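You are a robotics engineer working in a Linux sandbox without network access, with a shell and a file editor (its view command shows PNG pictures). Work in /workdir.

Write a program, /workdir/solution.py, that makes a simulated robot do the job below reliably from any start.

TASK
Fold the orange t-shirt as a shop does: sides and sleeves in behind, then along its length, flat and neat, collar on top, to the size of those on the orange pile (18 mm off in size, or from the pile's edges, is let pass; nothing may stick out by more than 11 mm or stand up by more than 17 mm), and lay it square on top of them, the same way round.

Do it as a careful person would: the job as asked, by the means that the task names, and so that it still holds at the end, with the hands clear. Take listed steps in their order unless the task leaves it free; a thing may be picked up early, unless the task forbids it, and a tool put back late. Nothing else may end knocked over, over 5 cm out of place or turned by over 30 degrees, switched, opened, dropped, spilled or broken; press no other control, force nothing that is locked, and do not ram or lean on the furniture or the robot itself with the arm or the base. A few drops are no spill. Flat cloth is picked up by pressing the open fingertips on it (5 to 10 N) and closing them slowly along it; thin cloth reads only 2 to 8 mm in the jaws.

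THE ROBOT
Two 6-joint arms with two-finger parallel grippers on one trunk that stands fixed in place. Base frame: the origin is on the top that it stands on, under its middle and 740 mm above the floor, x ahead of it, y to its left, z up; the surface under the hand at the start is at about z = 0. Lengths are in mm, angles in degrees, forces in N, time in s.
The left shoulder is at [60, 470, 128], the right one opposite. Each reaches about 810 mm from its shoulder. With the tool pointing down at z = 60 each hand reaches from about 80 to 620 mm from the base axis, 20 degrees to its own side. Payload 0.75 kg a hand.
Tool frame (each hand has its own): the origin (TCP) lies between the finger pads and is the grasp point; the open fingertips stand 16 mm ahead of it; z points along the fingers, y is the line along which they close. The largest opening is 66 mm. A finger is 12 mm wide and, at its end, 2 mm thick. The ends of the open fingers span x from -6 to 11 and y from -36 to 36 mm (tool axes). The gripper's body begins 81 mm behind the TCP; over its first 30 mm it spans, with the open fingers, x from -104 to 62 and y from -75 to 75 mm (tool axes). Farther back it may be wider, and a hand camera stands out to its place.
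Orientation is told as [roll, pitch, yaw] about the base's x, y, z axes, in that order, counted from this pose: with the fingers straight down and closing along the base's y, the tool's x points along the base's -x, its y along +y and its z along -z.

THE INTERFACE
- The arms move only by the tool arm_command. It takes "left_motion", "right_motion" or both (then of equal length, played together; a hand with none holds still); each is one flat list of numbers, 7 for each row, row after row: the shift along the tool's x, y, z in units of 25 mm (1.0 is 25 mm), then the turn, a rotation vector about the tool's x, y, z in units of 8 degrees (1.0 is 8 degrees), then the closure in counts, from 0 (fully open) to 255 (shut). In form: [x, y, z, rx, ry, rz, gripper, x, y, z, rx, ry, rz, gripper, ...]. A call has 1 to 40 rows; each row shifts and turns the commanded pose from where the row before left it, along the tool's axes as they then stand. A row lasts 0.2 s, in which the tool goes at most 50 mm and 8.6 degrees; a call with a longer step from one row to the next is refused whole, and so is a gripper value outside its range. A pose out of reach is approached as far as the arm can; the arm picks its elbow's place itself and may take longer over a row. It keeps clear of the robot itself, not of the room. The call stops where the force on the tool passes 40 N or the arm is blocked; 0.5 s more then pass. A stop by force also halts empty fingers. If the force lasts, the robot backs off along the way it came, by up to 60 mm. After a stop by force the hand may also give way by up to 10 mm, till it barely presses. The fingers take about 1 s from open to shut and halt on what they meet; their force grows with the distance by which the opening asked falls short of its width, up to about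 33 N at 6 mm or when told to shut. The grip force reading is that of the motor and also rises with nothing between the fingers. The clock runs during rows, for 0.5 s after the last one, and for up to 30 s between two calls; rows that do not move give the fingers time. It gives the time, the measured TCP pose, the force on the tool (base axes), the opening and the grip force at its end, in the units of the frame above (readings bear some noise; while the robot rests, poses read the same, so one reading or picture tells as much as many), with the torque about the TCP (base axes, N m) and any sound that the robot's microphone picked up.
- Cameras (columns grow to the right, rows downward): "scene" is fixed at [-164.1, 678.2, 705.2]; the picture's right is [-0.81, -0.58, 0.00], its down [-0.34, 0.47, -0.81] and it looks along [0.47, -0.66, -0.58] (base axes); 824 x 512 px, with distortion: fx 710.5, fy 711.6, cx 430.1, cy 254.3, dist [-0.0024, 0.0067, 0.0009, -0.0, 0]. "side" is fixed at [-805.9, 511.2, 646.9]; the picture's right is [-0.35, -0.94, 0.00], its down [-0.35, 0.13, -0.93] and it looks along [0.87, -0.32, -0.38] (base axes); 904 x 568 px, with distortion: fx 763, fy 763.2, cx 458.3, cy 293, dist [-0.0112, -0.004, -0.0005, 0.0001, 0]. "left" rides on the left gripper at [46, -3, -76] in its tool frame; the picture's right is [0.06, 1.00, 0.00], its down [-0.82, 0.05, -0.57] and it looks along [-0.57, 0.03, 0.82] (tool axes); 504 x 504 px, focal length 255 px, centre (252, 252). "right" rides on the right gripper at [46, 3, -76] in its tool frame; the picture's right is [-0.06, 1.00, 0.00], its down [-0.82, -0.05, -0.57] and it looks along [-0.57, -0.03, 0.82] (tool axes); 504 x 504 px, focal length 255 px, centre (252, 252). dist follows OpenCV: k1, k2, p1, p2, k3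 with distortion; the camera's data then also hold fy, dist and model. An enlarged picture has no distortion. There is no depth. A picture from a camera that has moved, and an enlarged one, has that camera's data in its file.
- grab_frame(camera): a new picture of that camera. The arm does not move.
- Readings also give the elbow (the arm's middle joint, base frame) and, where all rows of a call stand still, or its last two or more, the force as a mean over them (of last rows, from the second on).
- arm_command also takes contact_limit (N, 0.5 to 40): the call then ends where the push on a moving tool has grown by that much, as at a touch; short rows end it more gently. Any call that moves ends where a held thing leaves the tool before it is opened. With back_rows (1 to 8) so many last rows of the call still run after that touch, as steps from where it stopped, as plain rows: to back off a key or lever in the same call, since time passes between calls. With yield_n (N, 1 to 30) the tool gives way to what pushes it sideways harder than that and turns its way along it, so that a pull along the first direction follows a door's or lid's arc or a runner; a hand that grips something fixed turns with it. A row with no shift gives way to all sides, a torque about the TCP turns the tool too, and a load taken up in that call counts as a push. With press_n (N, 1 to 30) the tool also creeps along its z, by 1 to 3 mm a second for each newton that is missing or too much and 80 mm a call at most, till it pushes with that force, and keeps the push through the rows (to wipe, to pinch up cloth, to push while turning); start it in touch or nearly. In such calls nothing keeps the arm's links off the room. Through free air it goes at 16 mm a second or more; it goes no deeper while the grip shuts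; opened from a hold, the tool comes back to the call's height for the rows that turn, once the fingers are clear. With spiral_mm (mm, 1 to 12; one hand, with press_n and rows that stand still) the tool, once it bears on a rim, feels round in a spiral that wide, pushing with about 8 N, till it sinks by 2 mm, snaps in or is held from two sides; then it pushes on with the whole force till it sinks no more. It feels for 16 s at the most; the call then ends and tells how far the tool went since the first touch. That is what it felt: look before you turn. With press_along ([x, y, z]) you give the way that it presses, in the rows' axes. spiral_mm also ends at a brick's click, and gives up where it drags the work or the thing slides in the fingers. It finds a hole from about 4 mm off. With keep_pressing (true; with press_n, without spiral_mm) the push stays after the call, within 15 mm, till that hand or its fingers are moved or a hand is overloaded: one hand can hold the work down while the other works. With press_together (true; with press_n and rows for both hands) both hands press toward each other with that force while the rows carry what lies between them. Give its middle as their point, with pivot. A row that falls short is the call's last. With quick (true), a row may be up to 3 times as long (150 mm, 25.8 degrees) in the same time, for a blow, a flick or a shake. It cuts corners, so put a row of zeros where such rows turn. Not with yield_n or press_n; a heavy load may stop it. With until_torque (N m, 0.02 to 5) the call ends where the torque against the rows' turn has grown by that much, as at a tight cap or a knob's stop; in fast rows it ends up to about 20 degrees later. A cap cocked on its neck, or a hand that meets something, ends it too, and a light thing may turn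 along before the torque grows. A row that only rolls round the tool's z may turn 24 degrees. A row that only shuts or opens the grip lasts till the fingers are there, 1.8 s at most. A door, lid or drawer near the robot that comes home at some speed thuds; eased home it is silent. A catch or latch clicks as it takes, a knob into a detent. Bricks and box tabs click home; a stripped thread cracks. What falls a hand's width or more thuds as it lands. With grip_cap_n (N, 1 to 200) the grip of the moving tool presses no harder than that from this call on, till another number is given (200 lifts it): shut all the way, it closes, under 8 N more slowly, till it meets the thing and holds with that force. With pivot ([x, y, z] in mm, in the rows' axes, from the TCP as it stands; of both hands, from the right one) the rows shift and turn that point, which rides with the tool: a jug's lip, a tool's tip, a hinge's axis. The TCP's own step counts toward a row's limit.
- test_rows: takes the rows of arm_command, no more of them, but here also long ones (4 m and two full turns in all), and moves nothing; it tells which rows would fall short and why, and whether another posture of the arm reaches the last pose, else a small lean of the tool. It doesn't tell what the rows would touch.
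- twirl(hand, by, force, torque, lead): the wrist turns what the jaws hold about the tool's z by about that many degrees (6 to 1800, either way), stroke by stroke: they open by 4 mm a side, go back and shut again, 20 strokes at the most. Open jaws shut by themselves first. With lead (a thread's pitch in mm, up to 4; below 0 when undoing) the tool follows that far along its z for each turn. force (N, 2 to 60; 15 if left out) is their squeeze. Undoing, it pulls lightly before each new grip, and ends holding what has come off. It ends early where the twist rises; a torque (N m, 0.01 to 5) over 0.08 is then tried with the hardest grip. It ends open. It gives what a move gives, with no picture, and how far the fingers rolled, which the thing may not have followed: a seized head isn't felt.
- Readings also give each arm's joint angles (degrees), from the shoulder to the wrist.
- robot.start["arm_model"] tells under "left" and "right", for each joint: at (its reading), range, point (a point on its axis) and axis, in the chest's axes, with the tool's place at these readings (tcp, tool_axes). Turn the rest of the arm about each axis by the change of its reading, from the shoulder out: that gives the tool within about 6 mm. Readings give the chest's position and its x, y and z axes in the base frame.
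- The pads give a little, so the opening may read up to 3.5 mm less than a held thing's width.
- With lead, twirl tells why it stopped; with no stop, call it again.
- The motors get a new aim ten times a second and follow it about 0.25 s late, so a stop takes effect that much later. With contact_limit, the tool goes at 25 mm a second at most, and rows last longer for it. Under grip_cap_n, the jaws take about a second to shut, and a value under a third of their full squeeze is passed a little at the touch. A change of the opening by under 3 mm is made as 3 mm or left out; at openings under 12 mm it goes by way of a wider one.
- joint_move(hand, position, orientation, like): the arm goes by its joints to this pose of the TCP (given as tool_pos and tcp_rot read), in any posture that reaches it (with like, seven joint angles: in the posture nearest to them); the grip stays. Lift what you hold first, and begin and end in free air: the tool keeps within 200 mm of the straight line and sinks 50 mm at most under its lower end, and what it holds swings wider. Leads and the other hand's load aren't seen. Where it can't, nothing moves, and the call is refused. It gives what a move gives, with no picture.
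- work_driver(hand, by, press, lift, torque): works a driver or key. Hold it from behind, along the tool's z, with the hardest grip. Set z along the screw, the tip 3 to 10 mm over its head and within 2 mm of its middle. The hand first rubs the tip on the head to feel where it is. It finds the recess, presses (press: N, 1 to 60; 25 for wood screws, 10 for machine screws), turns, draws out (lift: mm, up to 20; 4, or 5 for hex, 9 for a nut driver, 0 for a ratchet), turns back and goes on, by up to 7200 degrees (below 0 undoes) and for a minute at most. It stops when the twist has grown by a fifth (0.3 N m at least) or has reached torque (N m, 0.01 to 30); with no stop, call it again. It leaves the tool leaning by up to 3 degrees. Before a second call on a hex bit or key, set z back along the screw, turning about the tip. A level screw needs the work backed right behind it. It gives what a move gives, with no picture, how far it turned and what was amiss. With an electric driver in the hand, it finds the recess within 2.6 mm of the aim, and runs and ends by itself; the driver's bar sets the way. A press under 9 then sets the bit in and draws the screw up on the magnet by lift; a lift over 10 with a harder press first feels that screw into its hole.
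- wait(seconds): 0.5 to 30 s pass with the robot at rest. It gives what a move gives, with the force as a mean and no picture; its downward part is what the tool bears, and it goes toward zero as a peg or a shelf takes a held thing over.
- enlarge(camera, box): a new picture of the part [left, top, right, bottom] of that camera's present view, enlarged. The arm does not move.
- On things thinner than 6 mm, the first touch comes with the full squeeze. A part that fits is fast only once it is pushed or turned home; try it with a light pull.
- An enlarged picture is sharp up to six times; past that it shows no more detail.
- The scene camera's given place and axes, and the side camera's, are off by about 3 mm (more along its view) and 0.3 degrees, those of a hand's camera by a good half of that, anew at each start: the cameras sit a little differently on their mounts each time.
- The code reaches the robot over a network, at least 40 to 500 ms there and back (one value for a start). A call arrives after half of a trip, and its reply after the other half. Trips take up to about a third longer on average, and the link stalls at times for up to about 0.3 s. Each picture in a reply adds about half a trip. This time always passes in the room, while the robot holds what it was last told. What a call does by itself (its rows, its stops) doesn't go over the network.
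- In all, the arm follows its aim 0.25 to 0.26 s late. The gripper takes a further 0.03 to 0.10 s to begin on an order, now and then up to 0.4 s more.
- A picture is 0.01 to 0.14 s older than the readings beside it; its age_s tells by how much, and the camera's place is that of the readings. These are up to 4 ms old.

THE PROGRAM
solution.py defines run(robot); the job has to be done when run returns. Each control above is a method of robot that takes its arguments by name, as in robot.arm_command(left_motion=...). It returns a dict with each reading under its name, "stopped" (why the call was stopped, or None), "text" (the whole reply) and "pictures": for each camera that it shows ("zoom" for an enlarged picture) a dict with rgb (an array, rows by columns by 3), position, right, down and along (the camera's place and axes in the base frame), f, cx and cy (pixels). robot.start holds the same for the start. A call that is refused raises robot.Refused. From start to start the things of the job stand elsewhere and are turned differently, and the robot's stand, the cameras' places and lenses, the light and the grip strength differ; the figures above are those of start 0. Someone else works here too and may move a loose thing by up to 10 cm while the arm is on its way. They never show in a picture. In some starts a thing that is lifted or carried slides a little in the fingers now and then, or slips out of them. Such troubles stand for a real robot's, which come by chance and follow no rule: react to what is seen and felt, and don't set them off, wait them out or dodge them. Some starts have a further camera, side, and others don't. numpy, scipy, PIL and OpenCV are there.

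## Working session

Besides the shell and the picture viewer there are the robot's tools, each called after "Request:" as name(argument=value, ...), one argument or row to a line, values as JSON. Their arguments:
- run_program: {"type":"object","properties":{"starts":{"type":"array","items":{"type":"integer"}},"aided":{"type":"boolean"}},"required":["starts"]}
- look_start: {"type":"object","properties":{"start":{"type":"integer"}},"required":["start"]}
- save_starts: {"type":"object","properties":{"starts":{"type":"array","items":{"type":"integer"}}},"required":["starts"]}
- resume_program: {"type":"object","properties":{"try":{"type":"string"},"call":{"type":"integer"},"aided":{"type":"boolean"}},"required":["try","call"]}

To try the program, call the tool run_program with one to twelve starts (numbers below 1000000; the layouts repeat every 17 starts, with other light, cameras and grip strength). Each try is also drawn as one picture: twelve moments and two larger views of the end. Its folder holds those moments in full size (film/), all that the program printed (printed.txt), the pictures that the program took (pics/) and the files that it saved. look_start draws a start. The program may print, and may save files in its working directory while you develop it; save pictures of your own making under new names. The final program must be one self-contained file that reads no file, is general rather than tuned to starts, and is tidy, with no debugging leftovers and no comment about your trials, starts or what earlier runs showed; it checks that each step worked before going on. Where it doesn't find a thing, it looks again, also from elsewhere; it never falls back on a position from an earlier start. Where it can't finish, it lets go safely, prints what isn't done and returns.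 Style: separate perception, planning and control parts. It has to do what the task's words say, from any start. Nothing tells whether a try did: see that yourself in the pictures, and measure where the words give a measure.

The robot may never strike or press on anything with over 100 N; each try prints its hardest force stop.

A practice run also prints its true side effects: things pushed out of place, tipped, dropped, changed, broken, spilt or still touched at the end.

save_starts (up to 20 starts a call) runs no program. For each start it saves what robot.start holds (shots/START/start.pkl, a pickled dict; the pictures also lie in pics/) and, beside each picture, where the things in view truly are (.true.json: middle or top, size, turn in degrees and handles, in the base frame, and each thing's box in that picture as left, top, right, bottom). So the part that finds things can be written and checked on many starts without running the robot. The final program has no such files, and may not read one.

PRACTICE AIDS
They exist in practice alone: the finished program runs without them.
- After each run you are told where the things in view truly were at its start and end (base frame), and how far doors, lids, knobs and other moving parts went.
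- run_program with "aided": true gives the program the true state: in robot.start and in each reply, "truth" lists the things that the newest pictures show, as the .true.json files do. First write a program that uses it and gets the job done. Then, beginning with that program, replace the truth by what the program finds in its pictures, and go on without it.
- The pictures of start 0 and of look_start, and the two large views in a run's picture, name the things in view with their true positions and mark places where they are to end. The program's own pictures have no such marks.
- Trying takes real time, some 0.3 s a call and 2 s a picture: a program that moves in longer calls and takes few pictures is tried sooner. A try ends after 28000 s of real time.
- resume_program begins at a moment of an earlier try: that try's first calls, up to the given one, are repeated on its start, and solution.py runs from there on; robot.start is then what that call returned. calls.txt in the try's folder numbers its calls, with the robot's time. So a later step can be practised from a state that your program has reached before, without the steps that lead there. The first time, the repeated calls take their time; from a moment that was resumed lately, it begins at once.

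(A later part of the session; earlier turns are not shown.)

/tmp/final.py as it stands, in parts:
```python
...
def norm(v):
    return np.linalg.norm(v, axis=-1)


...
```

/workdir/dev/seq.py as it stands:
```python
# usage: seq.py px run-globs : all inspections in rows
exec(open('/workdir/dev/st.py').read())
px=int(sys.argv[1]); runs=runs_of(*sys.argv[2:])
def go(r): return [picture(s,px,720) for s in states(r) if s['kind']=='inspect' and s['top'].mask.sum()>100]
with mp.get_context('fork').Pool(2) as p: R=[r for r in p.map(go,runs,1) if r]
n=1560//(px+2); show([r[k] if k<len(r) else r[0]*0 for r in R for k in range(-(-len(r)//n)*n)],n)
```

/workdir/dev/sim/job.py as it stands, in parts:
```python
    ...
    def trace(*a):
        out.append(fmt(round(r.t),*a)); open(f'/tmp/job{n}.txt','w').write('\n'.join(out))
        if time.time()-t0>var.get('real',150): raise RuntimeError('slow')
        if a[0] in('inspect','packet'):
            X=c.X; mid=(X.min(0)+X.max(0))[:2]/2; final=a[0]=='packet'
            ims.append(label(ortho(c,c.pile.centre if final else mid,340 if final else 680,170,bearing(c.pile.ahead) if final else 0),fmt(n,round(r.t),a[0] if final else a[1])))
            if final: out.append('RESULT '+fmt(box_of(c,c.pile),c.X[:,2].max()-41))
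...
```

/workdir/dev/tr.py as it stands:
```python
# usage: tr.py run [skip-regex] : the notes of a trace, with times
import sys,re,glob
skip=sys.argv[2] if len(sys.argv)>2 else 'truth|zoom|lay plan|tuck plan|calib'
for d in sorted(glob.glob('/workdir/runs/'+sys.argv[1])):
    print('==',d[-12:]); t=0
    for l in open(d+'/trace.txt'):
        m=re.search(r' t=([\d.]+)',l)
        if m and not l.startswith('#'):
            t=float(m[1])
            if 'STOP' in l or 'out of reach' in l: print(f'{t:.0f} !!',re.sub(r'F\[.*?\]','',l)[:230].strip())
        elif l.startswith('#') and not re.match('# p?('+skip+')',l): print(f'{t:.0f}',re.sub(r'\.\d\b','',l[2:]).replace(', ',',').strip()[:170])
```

View /tmp/a.png

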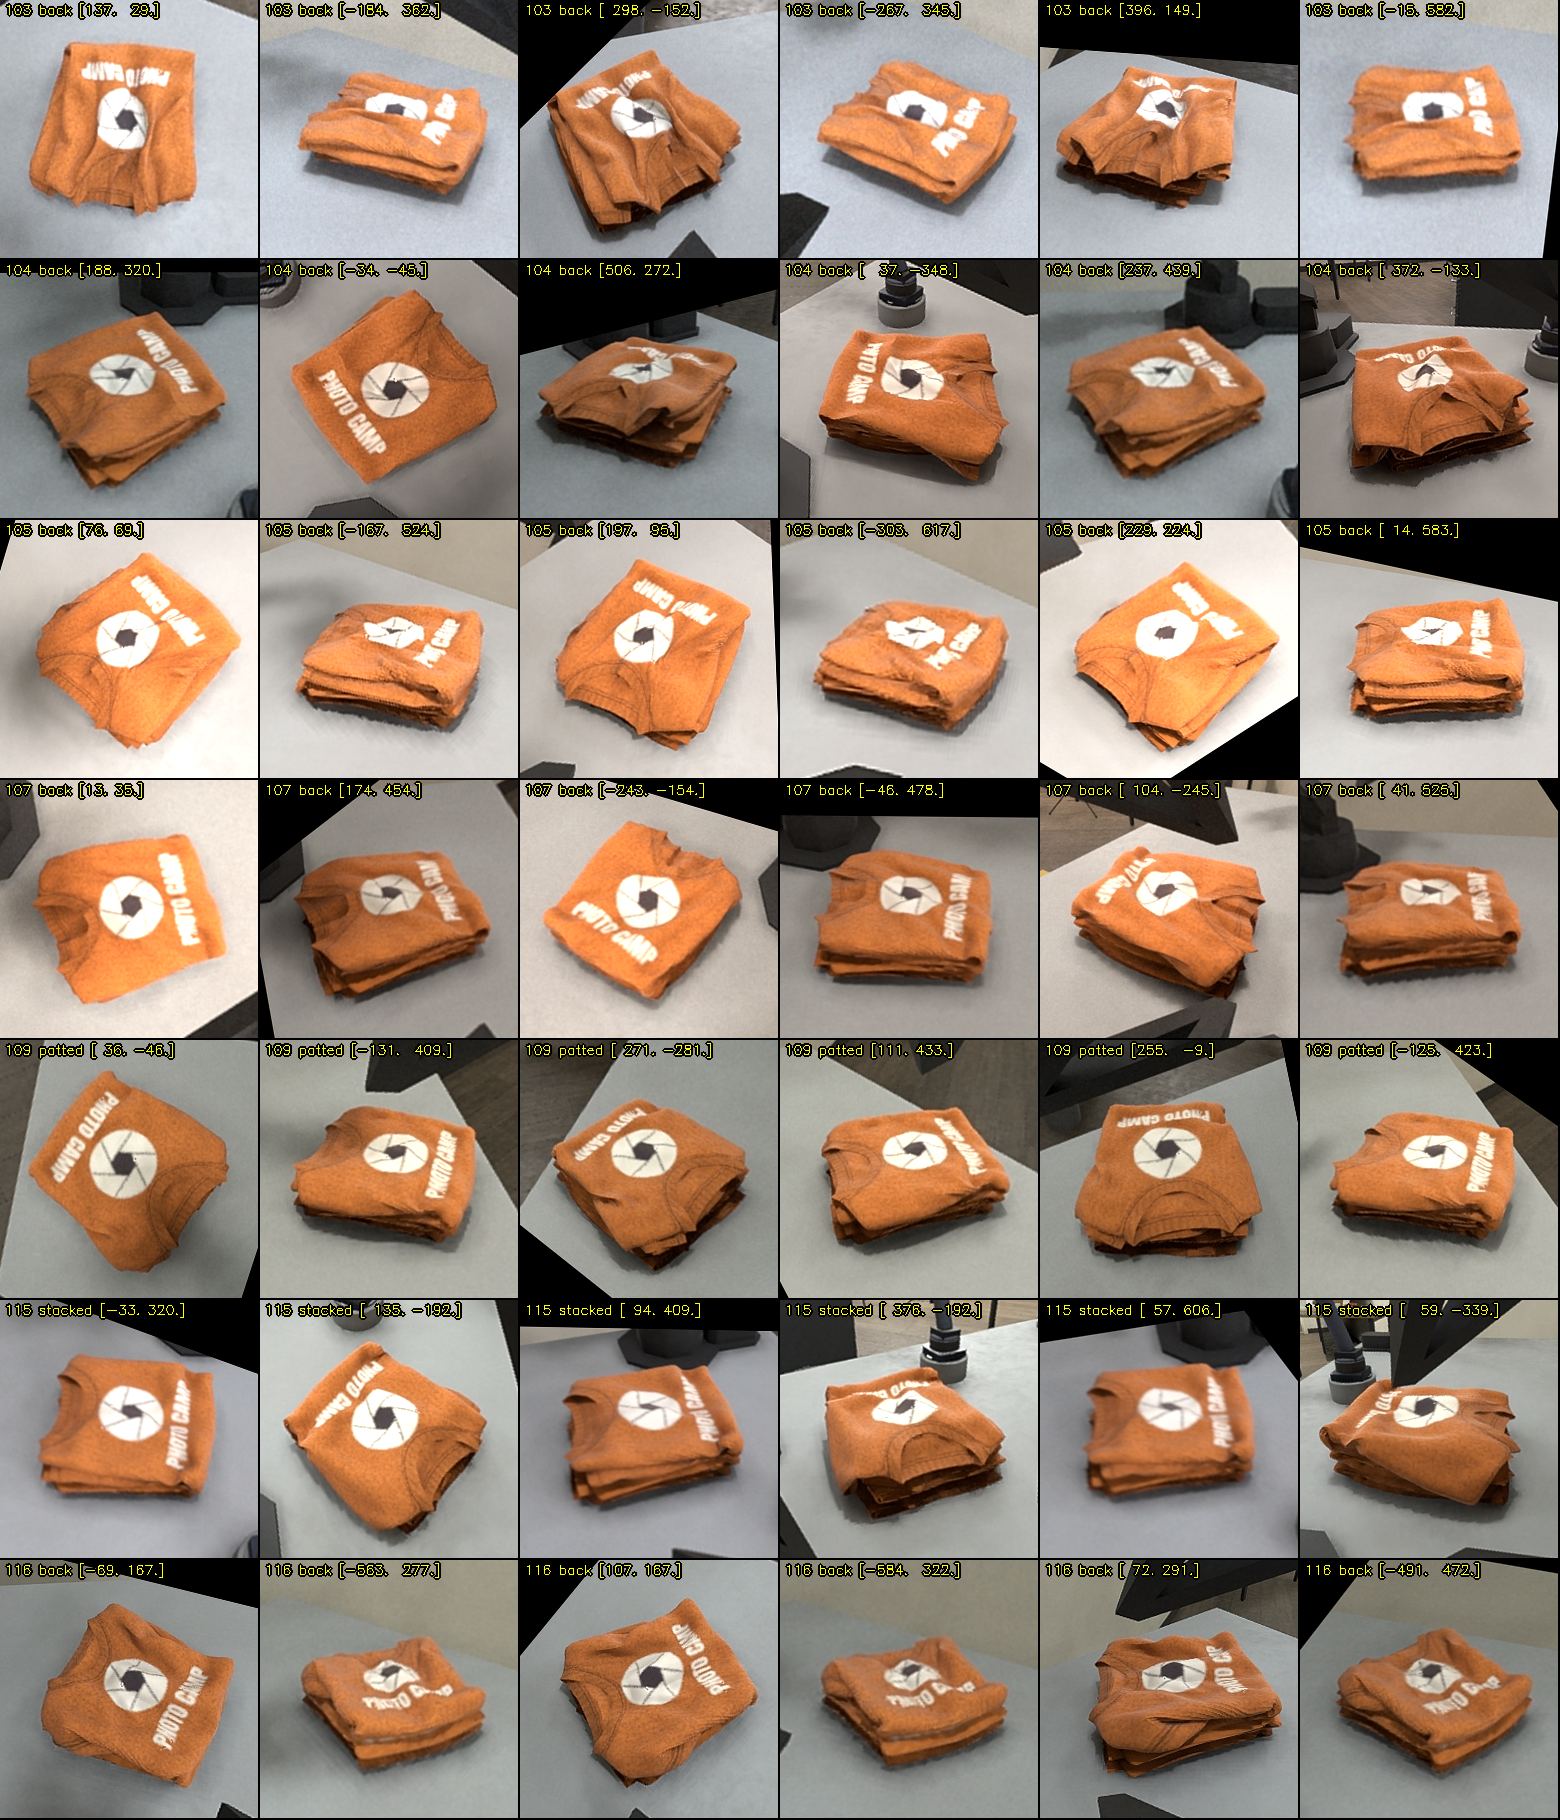

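```bash
cd /workdir; export OMP_NUM_THREADS=1; python3 dev/seq.py 192 '026_start10[34579]' 026_start115 026_start116; for s in 103 104 105 107 109 115 116; do echo "== $s"; python3 dev/tr.py 026_start$s | grep -E "^[0-9]+ (seen|shake|span|lay [sh]|flat)" | sed -E 's/\[\[.*\]\]//' | cut -c1-70 | tr '\n' ';'; echo; done
```

```text
== 103
47 seen   None;79 span 350;102 span 439;129 shake 459 [498,112] 7;145 seen  hem 342;145 lay hem left  [322,16] 15 False 0 0;191 flat [0,2] 0 0;191 seen collar hem 328 up flat;
== 104
48 seen   None;84 span 364;107 span 493;107 shake 493 [482,-16] 0;123 seen collar  None up;123 lay sleeve right  [226,0] 180 True 0 20;155 seen  hem 325 up;155 lay hem right  [306,64] -142 True 0 0;205 seen collar hem 349 up;205 lay sleeve right  [226,0] 180 True 0 44;238 seen  hem 338 up;238 lay hem right  [306,64] -142 True 0 0;277 flat [-12,-10] 0 0;277 seen collar hem 323 up flat;
== 105
45 seen   None;70 span 416;97 span 469;97 shake 469 [450,128] 7;113 seen collar  None;113 lay sleeve left  [482,224] -7 True 0 2;143 seen  hem 343;143 lay sleeve right  [226,64] 180 True 0 0;174 seen collar hem 336;174 lay hem right  [338,128] 165 False 0 0;202 seen collar hem 341;202 lay sleeve left  [482,224] -7 True 0 33;234 seen  hem 342;260 span 455;283 span 497;283 shake 497 [530,160] -7;299 seen  hem 329;299 lay sleeve right  [226,64] 180 True 0 0;334 seen collar  None;334 lay sleeve left  [482,224] -7 True 0 45;364 seen  hem 325;364 lay sleeve right  [226,64] 180 True 0 0;390 seen collar hem 343;390 lay hem right  [338,128] 165 False 0 0;430 seen collar hem 348;457 span 508;457 shake 508 [130,48] 180;477 seen collar  None up;477 lay sleeve left  [482,224] -7 True 0 20;511 seen  hem 343 up;511 lay hem left  [306,32] -7 True 0 0;544 flat [-7,-21] 0 0;544 seen collar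 hem 329 up flat;
== 107
45 seen   None;77 span 409;99 span 512;99 shake 512 [482,-96] -7;120 seen collar  None up;120 lay sleeve right  [226,0] 180 True 0 13;148 seen  hem 325 up;148 lay hem right  [290,96] -157 True 0 0;192 flat [-13,-4] 0 0;192 seen collar hem 350 up flat;
== 109
26 seen   None;65 span 387;94 span 464;94 shake 464 [482,-128] -7;113 seen  hem 229;153 span 423;180 span 458;180 shake 458 [482,-128] -7;203 seen collar  None up;203 lay sleeve right  [226,0] 180 True 0 14;235 seen  hem 333 up;235 lay hem right  [322,-80] 150 True 0 0;278 flat [-10,15] 0 0;278 seen collar hem 330 up flat;
== 115
50 seen   None;87 span 430;120 span 521;120 shake 521 [482,80] 7;137 seen collar  None;137 lay sleeve left  [450,0] 0 True 0 25;175 seen  hem 338;175 lay sleeve right  [226,0] 180 True 0 0;216 seen  hem 338;216 lay hem right  [306,64] -142 False 0 0;257 seen collar hem 347;257 lay sleeve left  [450,0] 0 True 0 21;291 seen  hem 342;291 lay hem left  [306,-32] -15 False 0 0;324 flat [0,-1] 0 0;324 seen collar hem 328 up flat;
== 116
24 seen   None;61 span 466;86 span 462;86 shake 462 [130,64] 180;108 seen collar  None;141 span 369;165 span 447;165 shake 447 [130,64] 180;182 seen collar  None;210 span 428;238 span 452;238 shake 452 [130,64] 180;259 seen  hem 219;296 span 451;322 span 484;322 shake 484 [130,64] 180;343 seen collar  None up;343 lay sleeve left  [354,144] 37 True 0 42;379 seen  hem 330 up;379 lay hem left  [290,32] 0 True 0 0;420 flat [-2,-10] 0 0;420 seen collar hem 322 up flat;
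```

View /tmp/a.png

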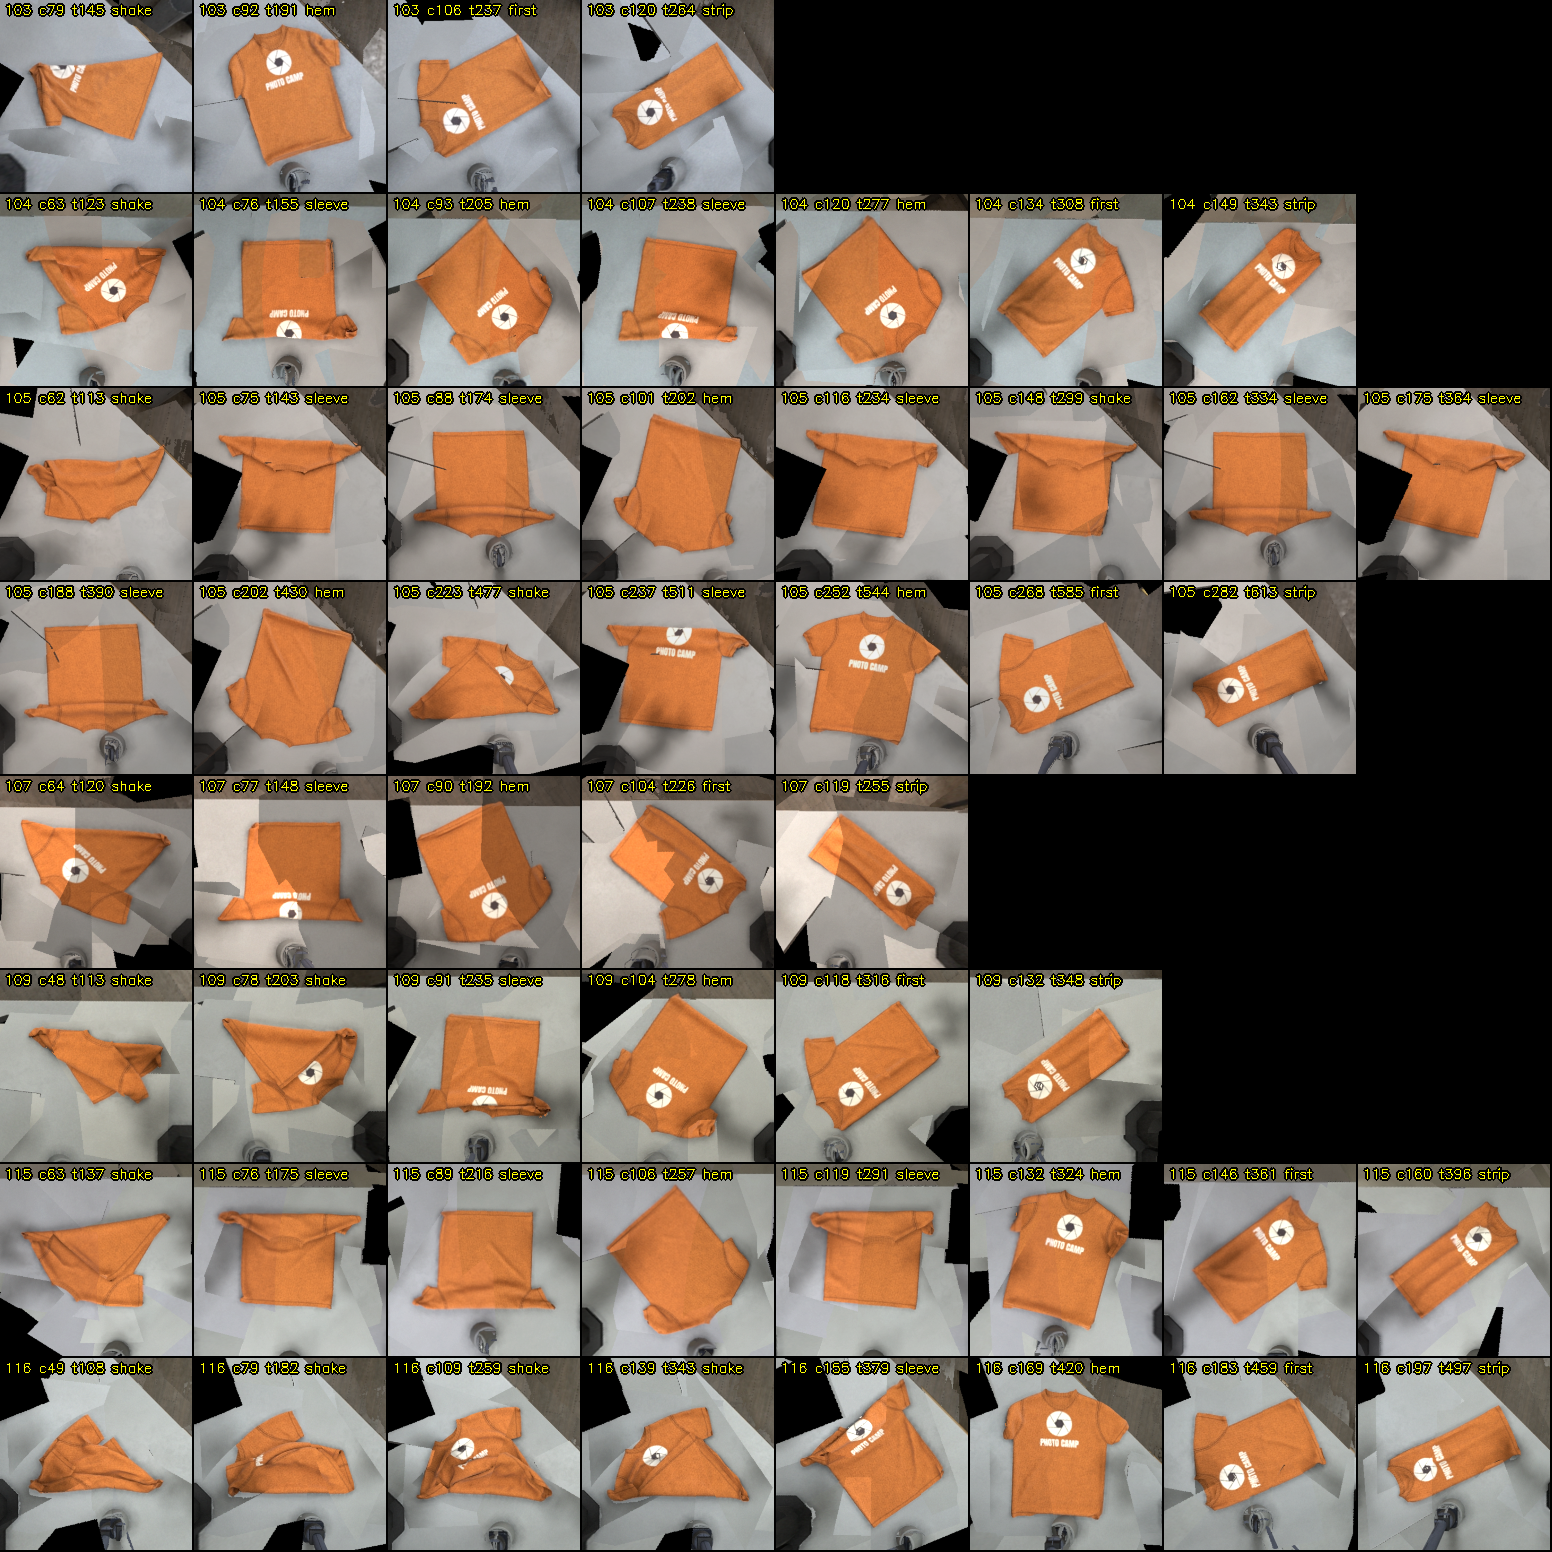

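```bash
cd /workdir; export OMP_NUM_THREADS=1; cat > /tmp/h.py <<'EOF'
import re,glob,numpy as np
for f in sorted(glob.glob('/workdir/runs/02[016]_*/trace.txt')):
    L=open(f).read().split('\n')
    for i,l in enumerate(L):
        if l.startswith('# lay hem'):
            P=np.array(eval(re.search(r'\[\[.*\]\]',l)[0])); j=next((k for k in range(i,len(L)) if L[k].startswith('# pinched')),None)
            if j is None: continue
            def st(l):
                m=re.findall(r'([lr]):(\[.*?\]) F(\[.*?\]) g([\d.]+)',l); m=dict((a,(np.array(eval(b)),np.array(eval(c)),float(d))) for a,b,c,d in m)
                if len(m)<2: return '?'
                d=m['l'][0]-m['r'][0]; s=np.linalg.norm(d); return f"span {s:.0f} z{m['l'][0][2]:.0f} T{(m['r'][1]-m['l'][1])@d/s/2:5.1f} g{m['l'][2]:.1f},{m['r'][2]:.1f}"
            print(f[14:26],f"{np.linalg.norm(P[0]-P[1]):.0f}",'|',st(L[j-1]),'|',st(L[j+1]),'STOP' if 'STOP' in L[j+1] else '')
EOF
python3 /tmp/h.py; grep -h "STOP" runs/026_start1{04,15}/trace.txt | cut -c1-330; grep -B3 "STOP" runs/026_start104/trace.txt | cut -c1-220 | head -4
```

```text
021_start24/ 299 | span 297 z18 T  1.1 g2.5,3.1 | span 318 z20 T -4.4 g2.5,2.5 
021_start24/ 300 | span 303 z18 T -0.6 g2.9,2.0 | span 315 z23 T  0.9 g2.2,2.0 
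021_start27/ 305 | span 305 z20 T -2.1 g6.9,6.9 | span 318 z20 T -5.6 g2.7,2.1 
021_start34/ 298 | span 312 z18 T -1.0 g3.4,2.7 | span 335 z26 T -1.6 g2.7,2.3 
021_start37/ 278 | span 280 z22 T  0.2 g8.4,3.1 | span 303 z26 T -6.4 g4.7,2.5 
021_start37/ 300 | span 293 z19 T  0.3 g2.5,2.8 | span 320 z22 T  1.3 g2.2,2.2 
021_start37/ 307 | span 305 z18 T  1.7 g7.4,2.8 | span 316 z24 T -5.8 g3.4,2.5 
021_start37/ 201 | span 200 z18 T -0.2 g3.7,2.5 | span 226 z24 T -7.6 g3.7,2.5 
021_start37/ 237 | span 239 z20 T -0.1 g3.7,3.1 | span 257 z25 T -6.5 g3.4,2.8 
021_start39/ 320 | span 313 z18 T -0.6 g2.1,6.7 | span 318 z26 T -1.3 g2.1,2.5 
021_start39/ 313 | span 306 z18 T  2.7 g7.8,6.5 | span 314 z24 T -6.2 g3.1,3.1 
021_start39/ 282 | span 285 z19 T  2.1 g6.7,2.1 | span 295 z26 T -5.3 g3.1,2.1 
021_start39/ 310 | span 314 z23 T  1.6 g2.5,4.2 | span 316 z29 T -2.1 g2.5,3.6 
021_start40/ 293 | span 294 z18 T  4.8 g5.6,6.0 | span 315 z26 T -6.4 g3.2,2.8 
021_start46/ 301 | span 306 z18 T -1.1 g6.7,4.0 | span 321 z21 T  1.3 g2.2,3.2 
021_start46/ 296 | span 296 z18 T  0.6 g7.4,7.4 | span 312 z25 T -5.3 g4.0,2.5 
021_start47/ 317 | span 307 z19 T  0.3 g2.3,2.7 | span 327 z26 T -2.3 g2.0,2.0 
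021_start47/ 249 | span 254 z20 T -4.0 g7.0,2.0 | span 275 z26 T  0.3 g2.3,1.6 
021_start48/ 305 | span 297 z18 T  1.3 g3.6,3.2 | span 311 z20 T -6.4 g3.2,2.5 
021_start50/ 311 | span 307 z18 T  5.0 g6.4,7.0 | span 329 z20 T  1.8 g2.2,2.8 
026_start102 309 | span 316 z17 T -1.0 g2.0,2.8 | span 326 z25 T -3.1 g1.8,2.2 
026_start102 305 | span 315 z18 T -0.8 g2.8,7.6 | span 323 z26 T -3.4 g2.4,3.2 
026_start103 299 | span 292 z18 T -2.1 g8.0,7.0 | span 308 z23 T  1.9 g3.0,2.8 
026_start104 296 | span 295 z18 T  0.6 g7.0,7.8 | span 330 z22 T -2.6 g2.2,3.2 
026_start104 308 | span 308 z18 T  2.5 g4.3,2.7 | span 320 z23 T -3.5 g3.5,2.4 
026_start105 306 | span 305 z18 T  0.5 g3.6,2.3 | span 325 z18 T -7.4 g3.4,1.9 
026_start105 313 | span 311 z18 T  1.9 g2.1,6.5 | span 332 z19 T -7.1 g2.1,2.9 
026_start105 313 | span 317 z18 T  5.4 g7.8,3.2 | span 330 z27 T  1.4 g3.2,2.9 
026_start107 296 | span 292 z18 T  0.2 g3.2,8.4 | span 327 z20 T -4.9 g2.8,3.2 
026_start109 304 | span 304 z17 T  3.5 g4.8,7.1 | span 315 z18 T -4.4 g4.4,2.9 
026_start110 309 | span 305 z18 T -2.6 g3.1,7.2 | span 326 z21 T  1.8 g2.4,2.2 
026_start110 305 | span 300 z19 T  0.2 g7.0,2.6 | span 314 z21 T -5.5 g2.9,2.2 
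026_start111 301 | span 295 z18 T -0.8 g2.8,7.8 | span 305 z23 T -1.9 g2.8,2.8 
026_start111 301 | span 297 z18 T  1.0 g3.1,6.8 | span 308 z124 T -1.7 g3.1,0.0 STOP
026_start111 293 | span 287 z18 T  2.1 g6.8,7.4 | span 302 z24 T -3.9 g2.8,1.9 
026_start113 312 | span 319 z18 T -2.5 g7.0,2.1 | span 331 z20 T -4.4 g2.9,2.1 
026_start113 312 | span 321 z20 T  0.3 g2.1,3.6 | span 328 z25 T  1.8 g1.8,3.4 
026_start115 309 | span 306 z19 T  2.1 g7.3,3.5 | span 319 z27 T -3.1 g2.7,3.0 
026_start115 312 | span 304 z20 T  0.8 g5.4,5.4 | span 320 z26 T  1.6 g3.0,2.2 
026_start116 301 | span 284 z12 T  1.4 g2.9,2.9 | span 306 z22 T  2.4 g2.5,2.5 
026_start118 308 | span 321 z18 T -0.5 g8.1,8.1 | span 327 z113 T  2.5 g0.0,2.9 STOP
026_start118 307 | span 312 z18 T  0.9 g8.5,7.7 | span 320 z161 T  1.2 g2.3,0.0 STOP
83 arm_command rows=6 t=192.7 real=13 {} l:[401.0, 342.2, 31.8] F[3.5, 0.0, 0.7] g20.0 r:[592.4, 72.5, 24.3] F[12.2, 13.5, 1.3] g20.2 STOP stopped in row 5 (right hand): the force on the tool passed its limit at 40 N (the readings are from after the stop); the commanded pose is now the measured one ['stops so far: 1, the hardest
96 arm_command rows=6 t=243.8 real=22 {} l:[407.1, 336.6, 36.1] F[3.8, -1.0, 2.1] g20.0 r:[588.3, 77.7, 28.2] F[10.1, 11.6, 0.5] g19.7 STOP stopped in row 5 (right hand): the force on the tool passed its limit at 40 N (the readings are from after the stop); the commanded pose is now the measured one ['stops so far: 1, the hardes
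81 arm_command rows=33 t=189.5 real=90 {} l:[376.4, 327.3, 22.5] F[-5.5, 1.6, 2.0] g2.2 r:[566.6, 58.0, 17.0] F[-10.3, -8.2, 8.7] g3.2
# placed right [575.9, 62.1, 6.1] [-3.8, 8.2, 0.9] [27.3, 34.8] 5.5 left [377.8, 317.9, 6.4] [3.2, 1.5, 0.6] [-7.5, -7.5] -1.2
82 arm_command rows=4 t=191.2 real=16 {} l:[378.5, 327.3, 22.5] F[-1.1, 0.6, 0.4] g20.0 r:[571.6, 60.1, 22.2] F[6.1, 6.8, 11.4] g19.4
83 arm_command rows=6 t=192.7 real=13 {} l:[401.0, 342.2, 31.8] F[3.5, 0.0, 0.7] g20.0 r:[592.4, 72.5, 24.3] F[12.2, 13.5, 1.3] g20.2 STOP stopped in row 5 (right hand): the force on the tool passed its limit at 40 N (th
```

```bash
cd /workdir; for s in 103 105 116 104 107 109; do echo "== $s"; awk '/^# packet/{p=1} p' runs/026_start$s/trace.txt | grep -E "press_n|^# (drag|pileat|looked)" | sed -E "s/real=[0-9]+ //; s/\['.*//" | cut -c1-170; done; grep -h "pileat\|^# park\|^# fetch\|dragged" runs/026_start103/trace.txt | head -20
```

```text
== 103
# drag plan 0.1 [10.3, 122.4]
174 arm_command rows=7 t=352.0 {'press_n': 11.0} l:[508.8, 200.5, 65.0] F[2.2, -7.0, 12.2] g65.0
# dragged [15.5, 35.2, 0.0] 9.0
175 arm_command rows=5 t=353.5 {'press_n': 11.0} l:[528.3, 249.1, 64.8] F[2.2, -7.3, 13.9] g64.8
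# dragged on [-3.7, -12.7, 6.5] 10.7
# pileat [532.8, 266.0] 146.6 62.3 4
# drag plan 0.1 [-15.4, -28.8]
187 arm_command rows=3 t=368.1 {'press_n': 11.0} l:[540.3, 273.0, 64.6] F[1.7, 3.6, 11.5] g66.0
# dragged [-15.8, -37.3, 0.0] 8.3
188 arm_command rows=5 t=369.7 {'press_n': 11.0} l:[521.4, 227.7, 64.3] F[-5.6, 8.8, 11.1] g66.0
# dragged on [2.9, 7.2, 7.1] 7.9
# pileat [507.6, 211.6] 146.6 64.7 4
# drag plan 0.1 [9.8, 25.6]
200 arm_command rows=3 t=384.6 {'press_n': 11.0} l:[507.9, 202.7, 64.8] F[3.9, -7.0, 13.7] g65.8
# dragged [16.7, 32.9, 0.0] 10.5
201 arm_command rows=5 t=386.2 {'press_n': 11.0} l:[528.6, 242.8, 65.0] F[1.0, -6.9, 12.8] g65.0
# dragged on [-3.9, -6.3, 6.2] 9.6
# pileat [533.7, 262.4] 146.6 60.7 4
# drag plan 0.1 [-16.3, -25.2]
213 arm_command rows=3 t=400.9 {'press_n': 11.0} l:[540.5, 268.4, 64.0] F[9.1, -0.9, 13.6] g66.0
# dragged [-16.1, -32.7, 0.0] 10.4
214 arm_command rows=5 t=402.5 {'press_n': 11.0} l:[520.8, 227.1, 63.9] F[0.7, 5.3, 12.1] g65.8
# dragged on [3.4, 7.9, 7.5] 8.9
# pileat [503.0, 206.9] 146.6 69.2 4
# looked back 6 [503.0, 206.9] 146.6
== 105
# drag plan 0.1 [4.7, 239.4]
344 arm_command rows=12 t=706.9 {'press_n': 11.0} l:[492.5, 324.1, 63.2] F[6.3, -8.4, 14.2] g65.5
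# dragged [8.7, 35.5, 0.0] 11.0
345 arm_command rows=5 t=708.4 {'press_n': 11.0} l:[503.5, 373.1, 62.9] F[2.1, -6.5, 14.0] g65.5
# dragged on [-2.0, -13.3, 9.8] 10.8
# pileat [513.5, 387.7] 155.8 69.3 4
# drag plan 0.1 [-14.3, -25.8]
358 arm_command rows=3 t=724.5 {'press_n': 11.0} l:[509.7, 390.1, 64.0] F[11.6, 1.8, 11.5] g65.2
# dragged [-8.0, -30.8, 0.0] 8.3
359 arm_command rows=4 t=725.9 {'press_n': 11.0} l:[497.7, 350.8, 63.6] F[6.7, 4.4, 14.2] g65.0
# dragged on [3.8, 8.2, 9.3] 11.0
# pileat [488.4, 336.1] 155.8 66.9 4
# drag plan 0.1 [10.8, 25.8]
372 arm_command rows=3 t=741.7 {'press_n': 11.0} l:[487.7, 332.6, 63.3] F[-8.4, -1.2, 11.1] g65.7
# dragged [13.8, 27.1, 0.0] 7.9
373 arm_command rows=4 t=743.0 {'press_n': 11.0} l:[508.1, 364.6, 62.9] F[-10.5, -3.8, 12.8] g65.4
# dragged on [-6.6, -4.8, 9.8] 9.6
# pileat [509.3, 374.5] 155.8 70.5 4
# looked back 6 [509.3, 374.5] 155.8
== 116
# drag plan 0.1 [88.3, 360.3]
238 arm_command rows=18 t=571.5 {'press_n': 11.0} l:[510.9, 395.7, 63.6] F[-7.7, -4.1, 9.9] g66.0
# dragged [9.5, 32.4, 0.0] 6.7
239 arm_command rows=5 t=573.1 {'press_n': 11.0} l:[525.6, 441.5, 63.6] F[-7.6, -4.3, 12.0] g66.0
# dragged on [-5.4, -12.8, 6.1] 8.8
# pileat [536.4, 450.9] 108.8 61.5 4
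# drag plan 0.1 [-22.2, -24.2]
251 arm_command rows=3 t=590.0 {'press_n': 11.0} l:[526.1, 455.9, 63.8] F[11.7, 2.2, 10.1] g65.7
# dragged [-5.9, -27.7, 0.0] 6.9
252 arm_command rows=4 t=591.4 {'press_n': 11.0} l:[517.1, 424.1, 63.7] F[7.6, 4.9, 15.6] g65.1
# dragged on [3.2, 3.5, 6.3] 12.4
# pileat [503.6, 400.9] 108.8 64.9 4
# drag plan 0.1 [10.5, 25.8]
264 arm_command rows=3 t=608.1 {'press_n': 11.0} l:[508.7, 397.3, 63.2] F[-12.5, -0.9, 12.8] g66.0
# dragged [11.9, 30.8, 0.0] 9.6
265 arm_command rows=5 t=609.8 {'press_n': 11.0} l:[528.3, 433.5, 62.5] F[-10.2, -4.4, 11.4] g66.0
# dragged on [-8.0, -4.8, 7.2] 8.2
# pileat [528.6, 442.7] 108.8 65.1 4
# looked back 6 [528.6, 442.7] 108.8
== 104
# drag plan 0.4 [-142.9, -0.4]
207 arm_command rows=8 t=431.4 {'press_n': 11.0} r:[152.1, -202.3, 64.0] F[5.0, -4.6, 11.1] g65.6 
# dragged [-2.4, -7.5, 0.0] 7.9
# pileat [158.1, -213.8] 26.7 64.6 4
# looked back 6 [158.1, -213.8] 26.7
== 107
# drag plan 0.1 [9.1, 31.7]
180 arm_command rows=3 t=345.5 {'press_n': 11.0} l:[264.4, 256.5, 65.0] F[1.8, -8.7, 11.3] g65.2
# dragged [6.8, 14.5, 0.0] 8.1
181 arm_command rows=3 t=346.7 {'press_n': 11.0} l:[277.4, 283.3, 64.8] F[-0.3, -8.7, 15.4] g65.2
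# dragged on [-6.2, -12.3, 5.8] 12.2
# pileat [278.2, 285.9] -170.3 67.6 4
# looked back 6 [278.2, 285.9] -170.3
== 109
# looked stacked 12 [459.3, 127.3] 150.7
# looked patted 6 [459.3, 127.3] 150.7
# drag plan 0.1 [-114.5, 290.7]
214 arm_command rows=16 t=489.3 {'press_n': 11.0} l:[345.1, 405.4, 64.2] F[5.4, -6.7, 13.9] g65.1
# dragged [-4.7, 16.8, 0.0] 10.7
215 arm_command rows=3 t=490.8 {'press_n': 11.0} l:[335.2, 436.6, 64.2] F[7.1, -7.5, 14.3] g65.1
# dragged on [4.8, -14.9, 4.9] 11.1
# pileat [339.1, 441.6] 150.7 64.5 4
# drag plan 0.1 [5.7, -23.7]
229 arm_command rows=2 t=513.0 {'press_n': 11.0} l:[333.6, 440.0, 63.3] F[-7.9, 6.9, 14.3] g64.3
# dragged [7.3, -18.6, 0.0] 11.1
230 arm_command rows=4 t=514.6 {'press_n': 11.0} l:[348.3, 405.5, 63.2] F[-6.6, 6.6, 14.4] g64.3
# dragged on [-7.1, 16.3, 6.2] 11.2
# pileat [355.0, 400.4] 150.7 61.3 4
# park [400.0, 540.0]
# dragged [-9.2, 10.7, 0.0] 9.5
# dragged on [8.1, -10.2, 6.2] 8.3
# pileat [387.2, 551.6] 148.2 35.3 4
# fetch [510.0, 120.0]
# dragged [-7.4, -8.4, 0.0] 4.5
# dragged on [1.0, 6.8, 6.6] 7.7
# pileat [507.1, 114.8] 146.6 36.6 4
# dragged [15.5, 35.2, 0.0] 9.0
# dragged on [-3.7, -12.7, 6.5] 10.7
# pileat [532.8, 266.0] 146.6 62.3 4
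# dragged [-15.8, -37.3, 0.0] 8.3
# dragged on [2.9, 7.2, 7.1] 7.9
# pileat [507.6, 211.6] 146.6 64.7 4
# dragged [16.7, 32.9, 0.0] 10.5
# dragged on [-3.9, -6.3, 6.2] 9.6
# pileat [533.7, 262.4] 146.6 60.7 4
# dragged [-16.1, -32.7, 0.0] 10.4
# dragged on [3.4, 7.9, 7.5] 8.9
# pileat [503.0, 206.9] 146.6 69.2 4
```

```bash
cd /workdir; sed -n 1,215p src/50_armplan.py
```

```text
# =============================================================================
# Planning: arm motions
# =============================================================================

# Spheres (x, y, z, radius) that cover a hand, in its tool frame.
HAND_SPHERES = np.array([(0, 0, -50, 32), (0, 50, -98, 30), (0, -50, -98, 30), (-74, 0, -112, 33),
                         (32, 0, -100, 30), (0, 0, -145, 45), (0, 0, -200, 45)], float)
ARM_RADII = np.r_[HAND_SPHERES[:, 3], [60.0] * 4]
# Spheres that cover the camera post between the arms and the arms' feet.
STAND_SPHERES = np.array([(0, 0, 10, 52), (0, 0, 70, 45)] + [(-0.2 * (z - 70), 0, z, 30) for z in range(120, 760, 40)]
                         + [(60, side * 470, z, radius) for side in (1, -1) for z, radius in ((-30, 115), (80, 75), (160, 55))],
                         float)
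AWKWARD, IMPOSSIBLE = 200.0, 1e4             # the costs of a path near the arms' limits, and of one beyond them
TILT_STEP = 7.5
TILTS = TILT_STEP * np.stack(np.mgrid[-18:19, -18:19], -1)


def hand_spheres(tcp, axes):
    return tcp[..., None, :] + HAND_SPHERES[:, :3] @ np.swapaxes(axes, -1, -2)


def sphere_gap(centres, radii, other_centres, other_radii):
    gaps = norm(centres[..., :, None, :] - other_centres[..., None, :, :]) - radii[:, None] - other_radii
    return gaps.min((-1, -2))


def clearance(tcp, axes, pile=None):
    """The gap between a hand's body and the table, the robot's stand or the pile."""
    centres, radii = hand_spheres(tcp, axes), HAND_SPHERES[:, 3]
    gap = np.minimum(sphere_gap(centres, radii, STAND_SPHERES[:, :3], STAND_SPHERES[:, 3]), (centres[..., 2] - radii)[..., 1:].min(-1))
    if pile is not None:
        beside, above = np.maximum(-depth_inside(pile.corners(), centres), 0.0), np.maximum(centres[..., 2] - PILE_HEIGHT, 0.0)
        gap = np.minimum(gap, (np.hypot(beside, above) - radii).min(-1) + 4.0)
    return gap


def arm_spheres(hand, tcp, axes):
    """The middles of the spheres that cover a hand and its forearm."""
    elbow, wrist = arm_points(hand, inverse(hand, tcp, axes))[:2]
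    forearm = wrist[..., None, :] + np.array([[0.2], [0.45], [0.7], [0.95]]) * (elbow - wrist)[..., None, :]
    return np.concatenate([hand_spheres(tcp, axes), forearm], -2)


def arms_gap(first, second):
    return sphere_gap(first, ARM_RADII, second, ARM_RADII)


def leaned(tilt, spin):
    """Tool axes: turned by `spin` about the vertical, then the fingers swung towards the `tilt` vector."""
    tilt = np.asarray(tilt, float)
    swing = from_rotvec(at_height(-left_of(tilt), 0.0).reshape(-1, 3)).reshape(tilt.shape[:-1] + (3, 3))
    return swing @ turn(2, spin) @ TOOL_DOWN


def fingertip_pose(point, tilt, spin):
    axes = leaned(tilt, spin)
    return point - TIP * axes[..., 2], axes


def tilt_and_spin(axes):
    pointing = axes[:, 2]
    tilt = unit(pointing[:2]) * np.degrees(np.arccos(np.clip(-pointing[2], -1, 1)))
    return tilt, bearing(-(TOOL_DOWN @ leaned(tilt, 0.0).T @ axes)[:2, 0])


@dataclass
class Path:
    """Tool poses, close enough together to be joined by straight steps."""
    tcp: np.ndarray
    axes: np.ndarray

    def __add__(self, other):
        return Path(np.concatenate([self.tcp, other.tcp]), np.concatenate([self.axes, other.axes]))

    def at(self, index):
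        """The poses at fractional indices."""
        low = np.clip(np.floor(index).astype(int), 0, len(self.tcp) - 2)
        part = (index - low)[:, None]
        twist = to_rotvec(np.swapaxes(self.axes[low], 1, 2) @ self.axes[low + 1])
        return Path(self.tcp[low] * (1 - part) + self.tcp[low + 1] * part, self.axes[low] @ from_rotvec(twist * part))

    def stretched(self, count):
        return self.at(np.linspace(0, len(self.tcp) - 1, count))

    def effort(self, speed, turning):
        """The rows that each step takes at these limits."""
        twist = to_rotvec(np.swapaxes(self.axes[:-1], 1, 2) @ self.axes[1:])
        return np.maximum(norm(np.diff(self.tcp, axis=0)) / speed, norm(twist) / turning)


def straight_path(*poses):
    return Path(np.array([pose[0] for pose in poses]), np.array([pose[1] for pose in poses]))


def wrist_reach(joints):
    """How far the wrist is out from the shoulder's upright axis."""
    return (UPPER_ARM * np.sin(np.radians(joints[..., 1] + ARM_KINK))
            + FOREARM * np.sin(np.radians(joints[..., 1] + joints[..., 2])))


def free_path(hand, start, goal, floor=70.0):
    """A move through the air by the joints, raised where it would dip or graze the stand."""
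    share = np.linspace(0.0, 1.0, 31)[:, None]
    first, last = inverse(hand, *start), inverse(hand, *goal)
    lowest = min(floor, start[0][2], goal[0][2]) - 2.0
    wanted = min(15.0, clearance(*start) - 1, clearance(*goal) - 1)
    best = None
    for draw_in in (0.0, 10.0, 20.0, 30.0, 45.0):
        joints = first + (last - first) * share + np.sin(np.pi * share) * [0, -draw_in, 0.4 * draw_in, 0, 0, 0]
        path = Path(*forward(hand, joints))
        slack = min(path.tcp[:, 2].min() - lowest, clearance(path.tcp, path.axes).min() - wanted,
                    wrist_reach(joints).min() - 60.0)
        if best is None or slack > best[0]:
            best = slack, path
        if slack >= 0:
            break
    return best[1]


def carry_path(hand, tips, spins, first_tilt, pile, wish=np.zeros(2), partner=None):
    """Tool poses that put the fingertips along `tips`, leaning no more than reach and room demand.

    Returns the path and its cost, which is above IMPOSSIBLE where some pose can't be had.
    """
    count = len(tips)
    spins = np.broadcast_to(spins, (count,))
    axes = leaned(TILTS, 0.0) @ (TOOL_DOWN @ turn(2, spins) @ TOOL_DOWN)[:, None, None]
    tcp = tips[:, None, None] - TIP * axes[..., 2]
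    slack = joint_slack(inverse(hand, tcp, axes))
    wish = np.broadcast_to(wish, (count, 2))
    cost = (norm(TILTS - wish[:, None, None]) / 45.0) ** 2 + 0.02 * np.maximum(10 - slack, 0) ** 2 + IMPOSSIBLE * (slack < 0)
    able = slack >= 0
    gap = np.zeros(slack.shape)
    gap[able] = clearance(tcp[able], axes[able], pile)
    if partner is not None:
        others = arm_spheres(OTHER[hand], partner.tcp, partner.axes)[np.nonzero(able)[0]]
        gap[able] = np.minimum(gap[able], arms_gap(arm_spheres(hand, tcp[able], axes[able]), others) - 2)
    cost += 0.02 * np.maximum(18 - gap, 0) ** 2 + IMPOSSIBLE * (gap < 0)
    cost[0] = 100.0 * norm(TILTS - first_tilt) ** 2
    cost[0] -= cost[0].min()
    near = np.mgrid[-2:3, -2:3]
    penalty = 0.12 * (near ** 2).sum(0) ** 1.5
    for k in range(1, count):
        cost[k] += ndimage.grey_erosion(cost[k - 1], structure=-penalty, mode="constant", cval=1e9)
    cell = np.array(np.unravel_index(cost[-1].argmin(), TILTS.shape[:2]))
    total, chosen = cost[-1].min(), [TILTS[tuple(cell)]]
    for k in range(count - 2, -1, -1):
        around = np.pad(cost[k], 2, constant_values=1e9)[cell[0]:cell[0] + 5, cell[1]:cell[1] + 5] + penalty
        cell = cell + np.unravel_index(around.argmin(), (5, 5)) - 2
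        chosen.append(TILTS[tuple(cell)])
    tilts = ndimage.gaussian_filter1d(np.array(chosen[::-1]), 1.0, axis=0, mode="nearest")
    tilts[0] = first_tilt
    axes = leaned(tilts, spins)
    tcp = tips - TIP * axes[..., 2]
    flips = np.abs(np.diff(inverse(hand, tcp, axes), axis=0)).max() > 100.0
    return Path(tcp, axes), total + IMPOSSIBLE * flips


def pinch_cost(hand, point, spin, lean, pile=None):
    """The cost of pinching so. Both fingertips must touch, so the hand can only lean across the line of closing."""
    axes = leaned(heading(spin) * lean[..., None], spin)
    tcp = point - TIP * axes[..., 2]
    joints = inverse(hand, tcp, axes)
    slack = np.minimum(joint_slack(joints), joint_slack(inverse(hand, tcp + 50 * UP, axes)))
    gap = np.zeros(slack.shape)
    gap[slack > 0] = clearance(tcp[slack > 0], np.broadcast_to(axes, tcp.shape + (3,))[slack > 0], pile)
    cost = ((lean / 25.0) ** 2 + (joints[..., 5] / 120.0) ** 2
            + 0.02 * np.maximum(10 - slack, 0) ** 2 + 0.01 * np.maximum(18 - gap, 0) ** 2)
    return np.where(gap < 4, np.inf, cost)


@dataclass
class Pinch:
    """A place to pinch, and the bearing along which the fingers should close, give or take `leeway`."""
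    point: np.ndarray
    closing: float
    leeway: float = 60.0

    def options(self, hand, pile, most=40):
        """Ways to set both fingertips down there, as arrays of costs, tilts and spins: one set for each way round the hand."""
        off, lean = (part.ravel() for part in np.meshgrid(
            np.linspace(-self.leeway, self.leeway, 2 * int(np.ceil(self.leeway / 7.5)) + 1), np.arange(-60.0, 61.0, TILT_STEP / 2)))
        if self.point[2] < PILE_HEIGHT and depth_inside(pile.corners(), self.point) > -28.0:
            return []
        sets = []
        for flip in (0.0, 180.0):
            spin = wrap(self.closing - 90.0 + off + flip)
            cost = pinch_cost(hand, self.point, spin, lean, pile) + (off / min(self.leeway, 30.0)) ** 2
            best = np.argsort(cost)[:min(np.isfinite(cost).sum(), most)]
            if len(best):
                sets.append((cost[best], heading(spin[best]) * lean[best, None], spin[best]))
        return sorted(sets, key=lambda option: option[0][0])

    def cost(self, hand, pile):
        return min([costs[0] for costs, _, _ in self.options(hand, pile)], default=np.inf)

    def posture(self, hand, pile):
        """The best tilt and spin for one hand alone."""
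        options = self.options(hand, pile)
        if not options:
            raise Trouble("the cloth is out of reach")
        return options[0][1][0], options[0][2][0]


def pinch_pairs(pinches, pile):
    """Postures in which both hands make their pinches clear of each other, as (cost, tilt and spin by hand), the best first."""
    pairs = []
    for sets in itertools.product(*(pinches[hand].options(hand, pile, 80) for hand in HANDS)):
        spheres = []
        for hand, (_, tilts, spins) in zip(HANDS, sets):
            axes = leaned(tilts, spins)
            spheres.append(arm_spheres(hand, pinches[hand].point - TIP * axes[..., 2], axes))
        gap = arms_gap(spheres[0][:, None], spheres[1])
```

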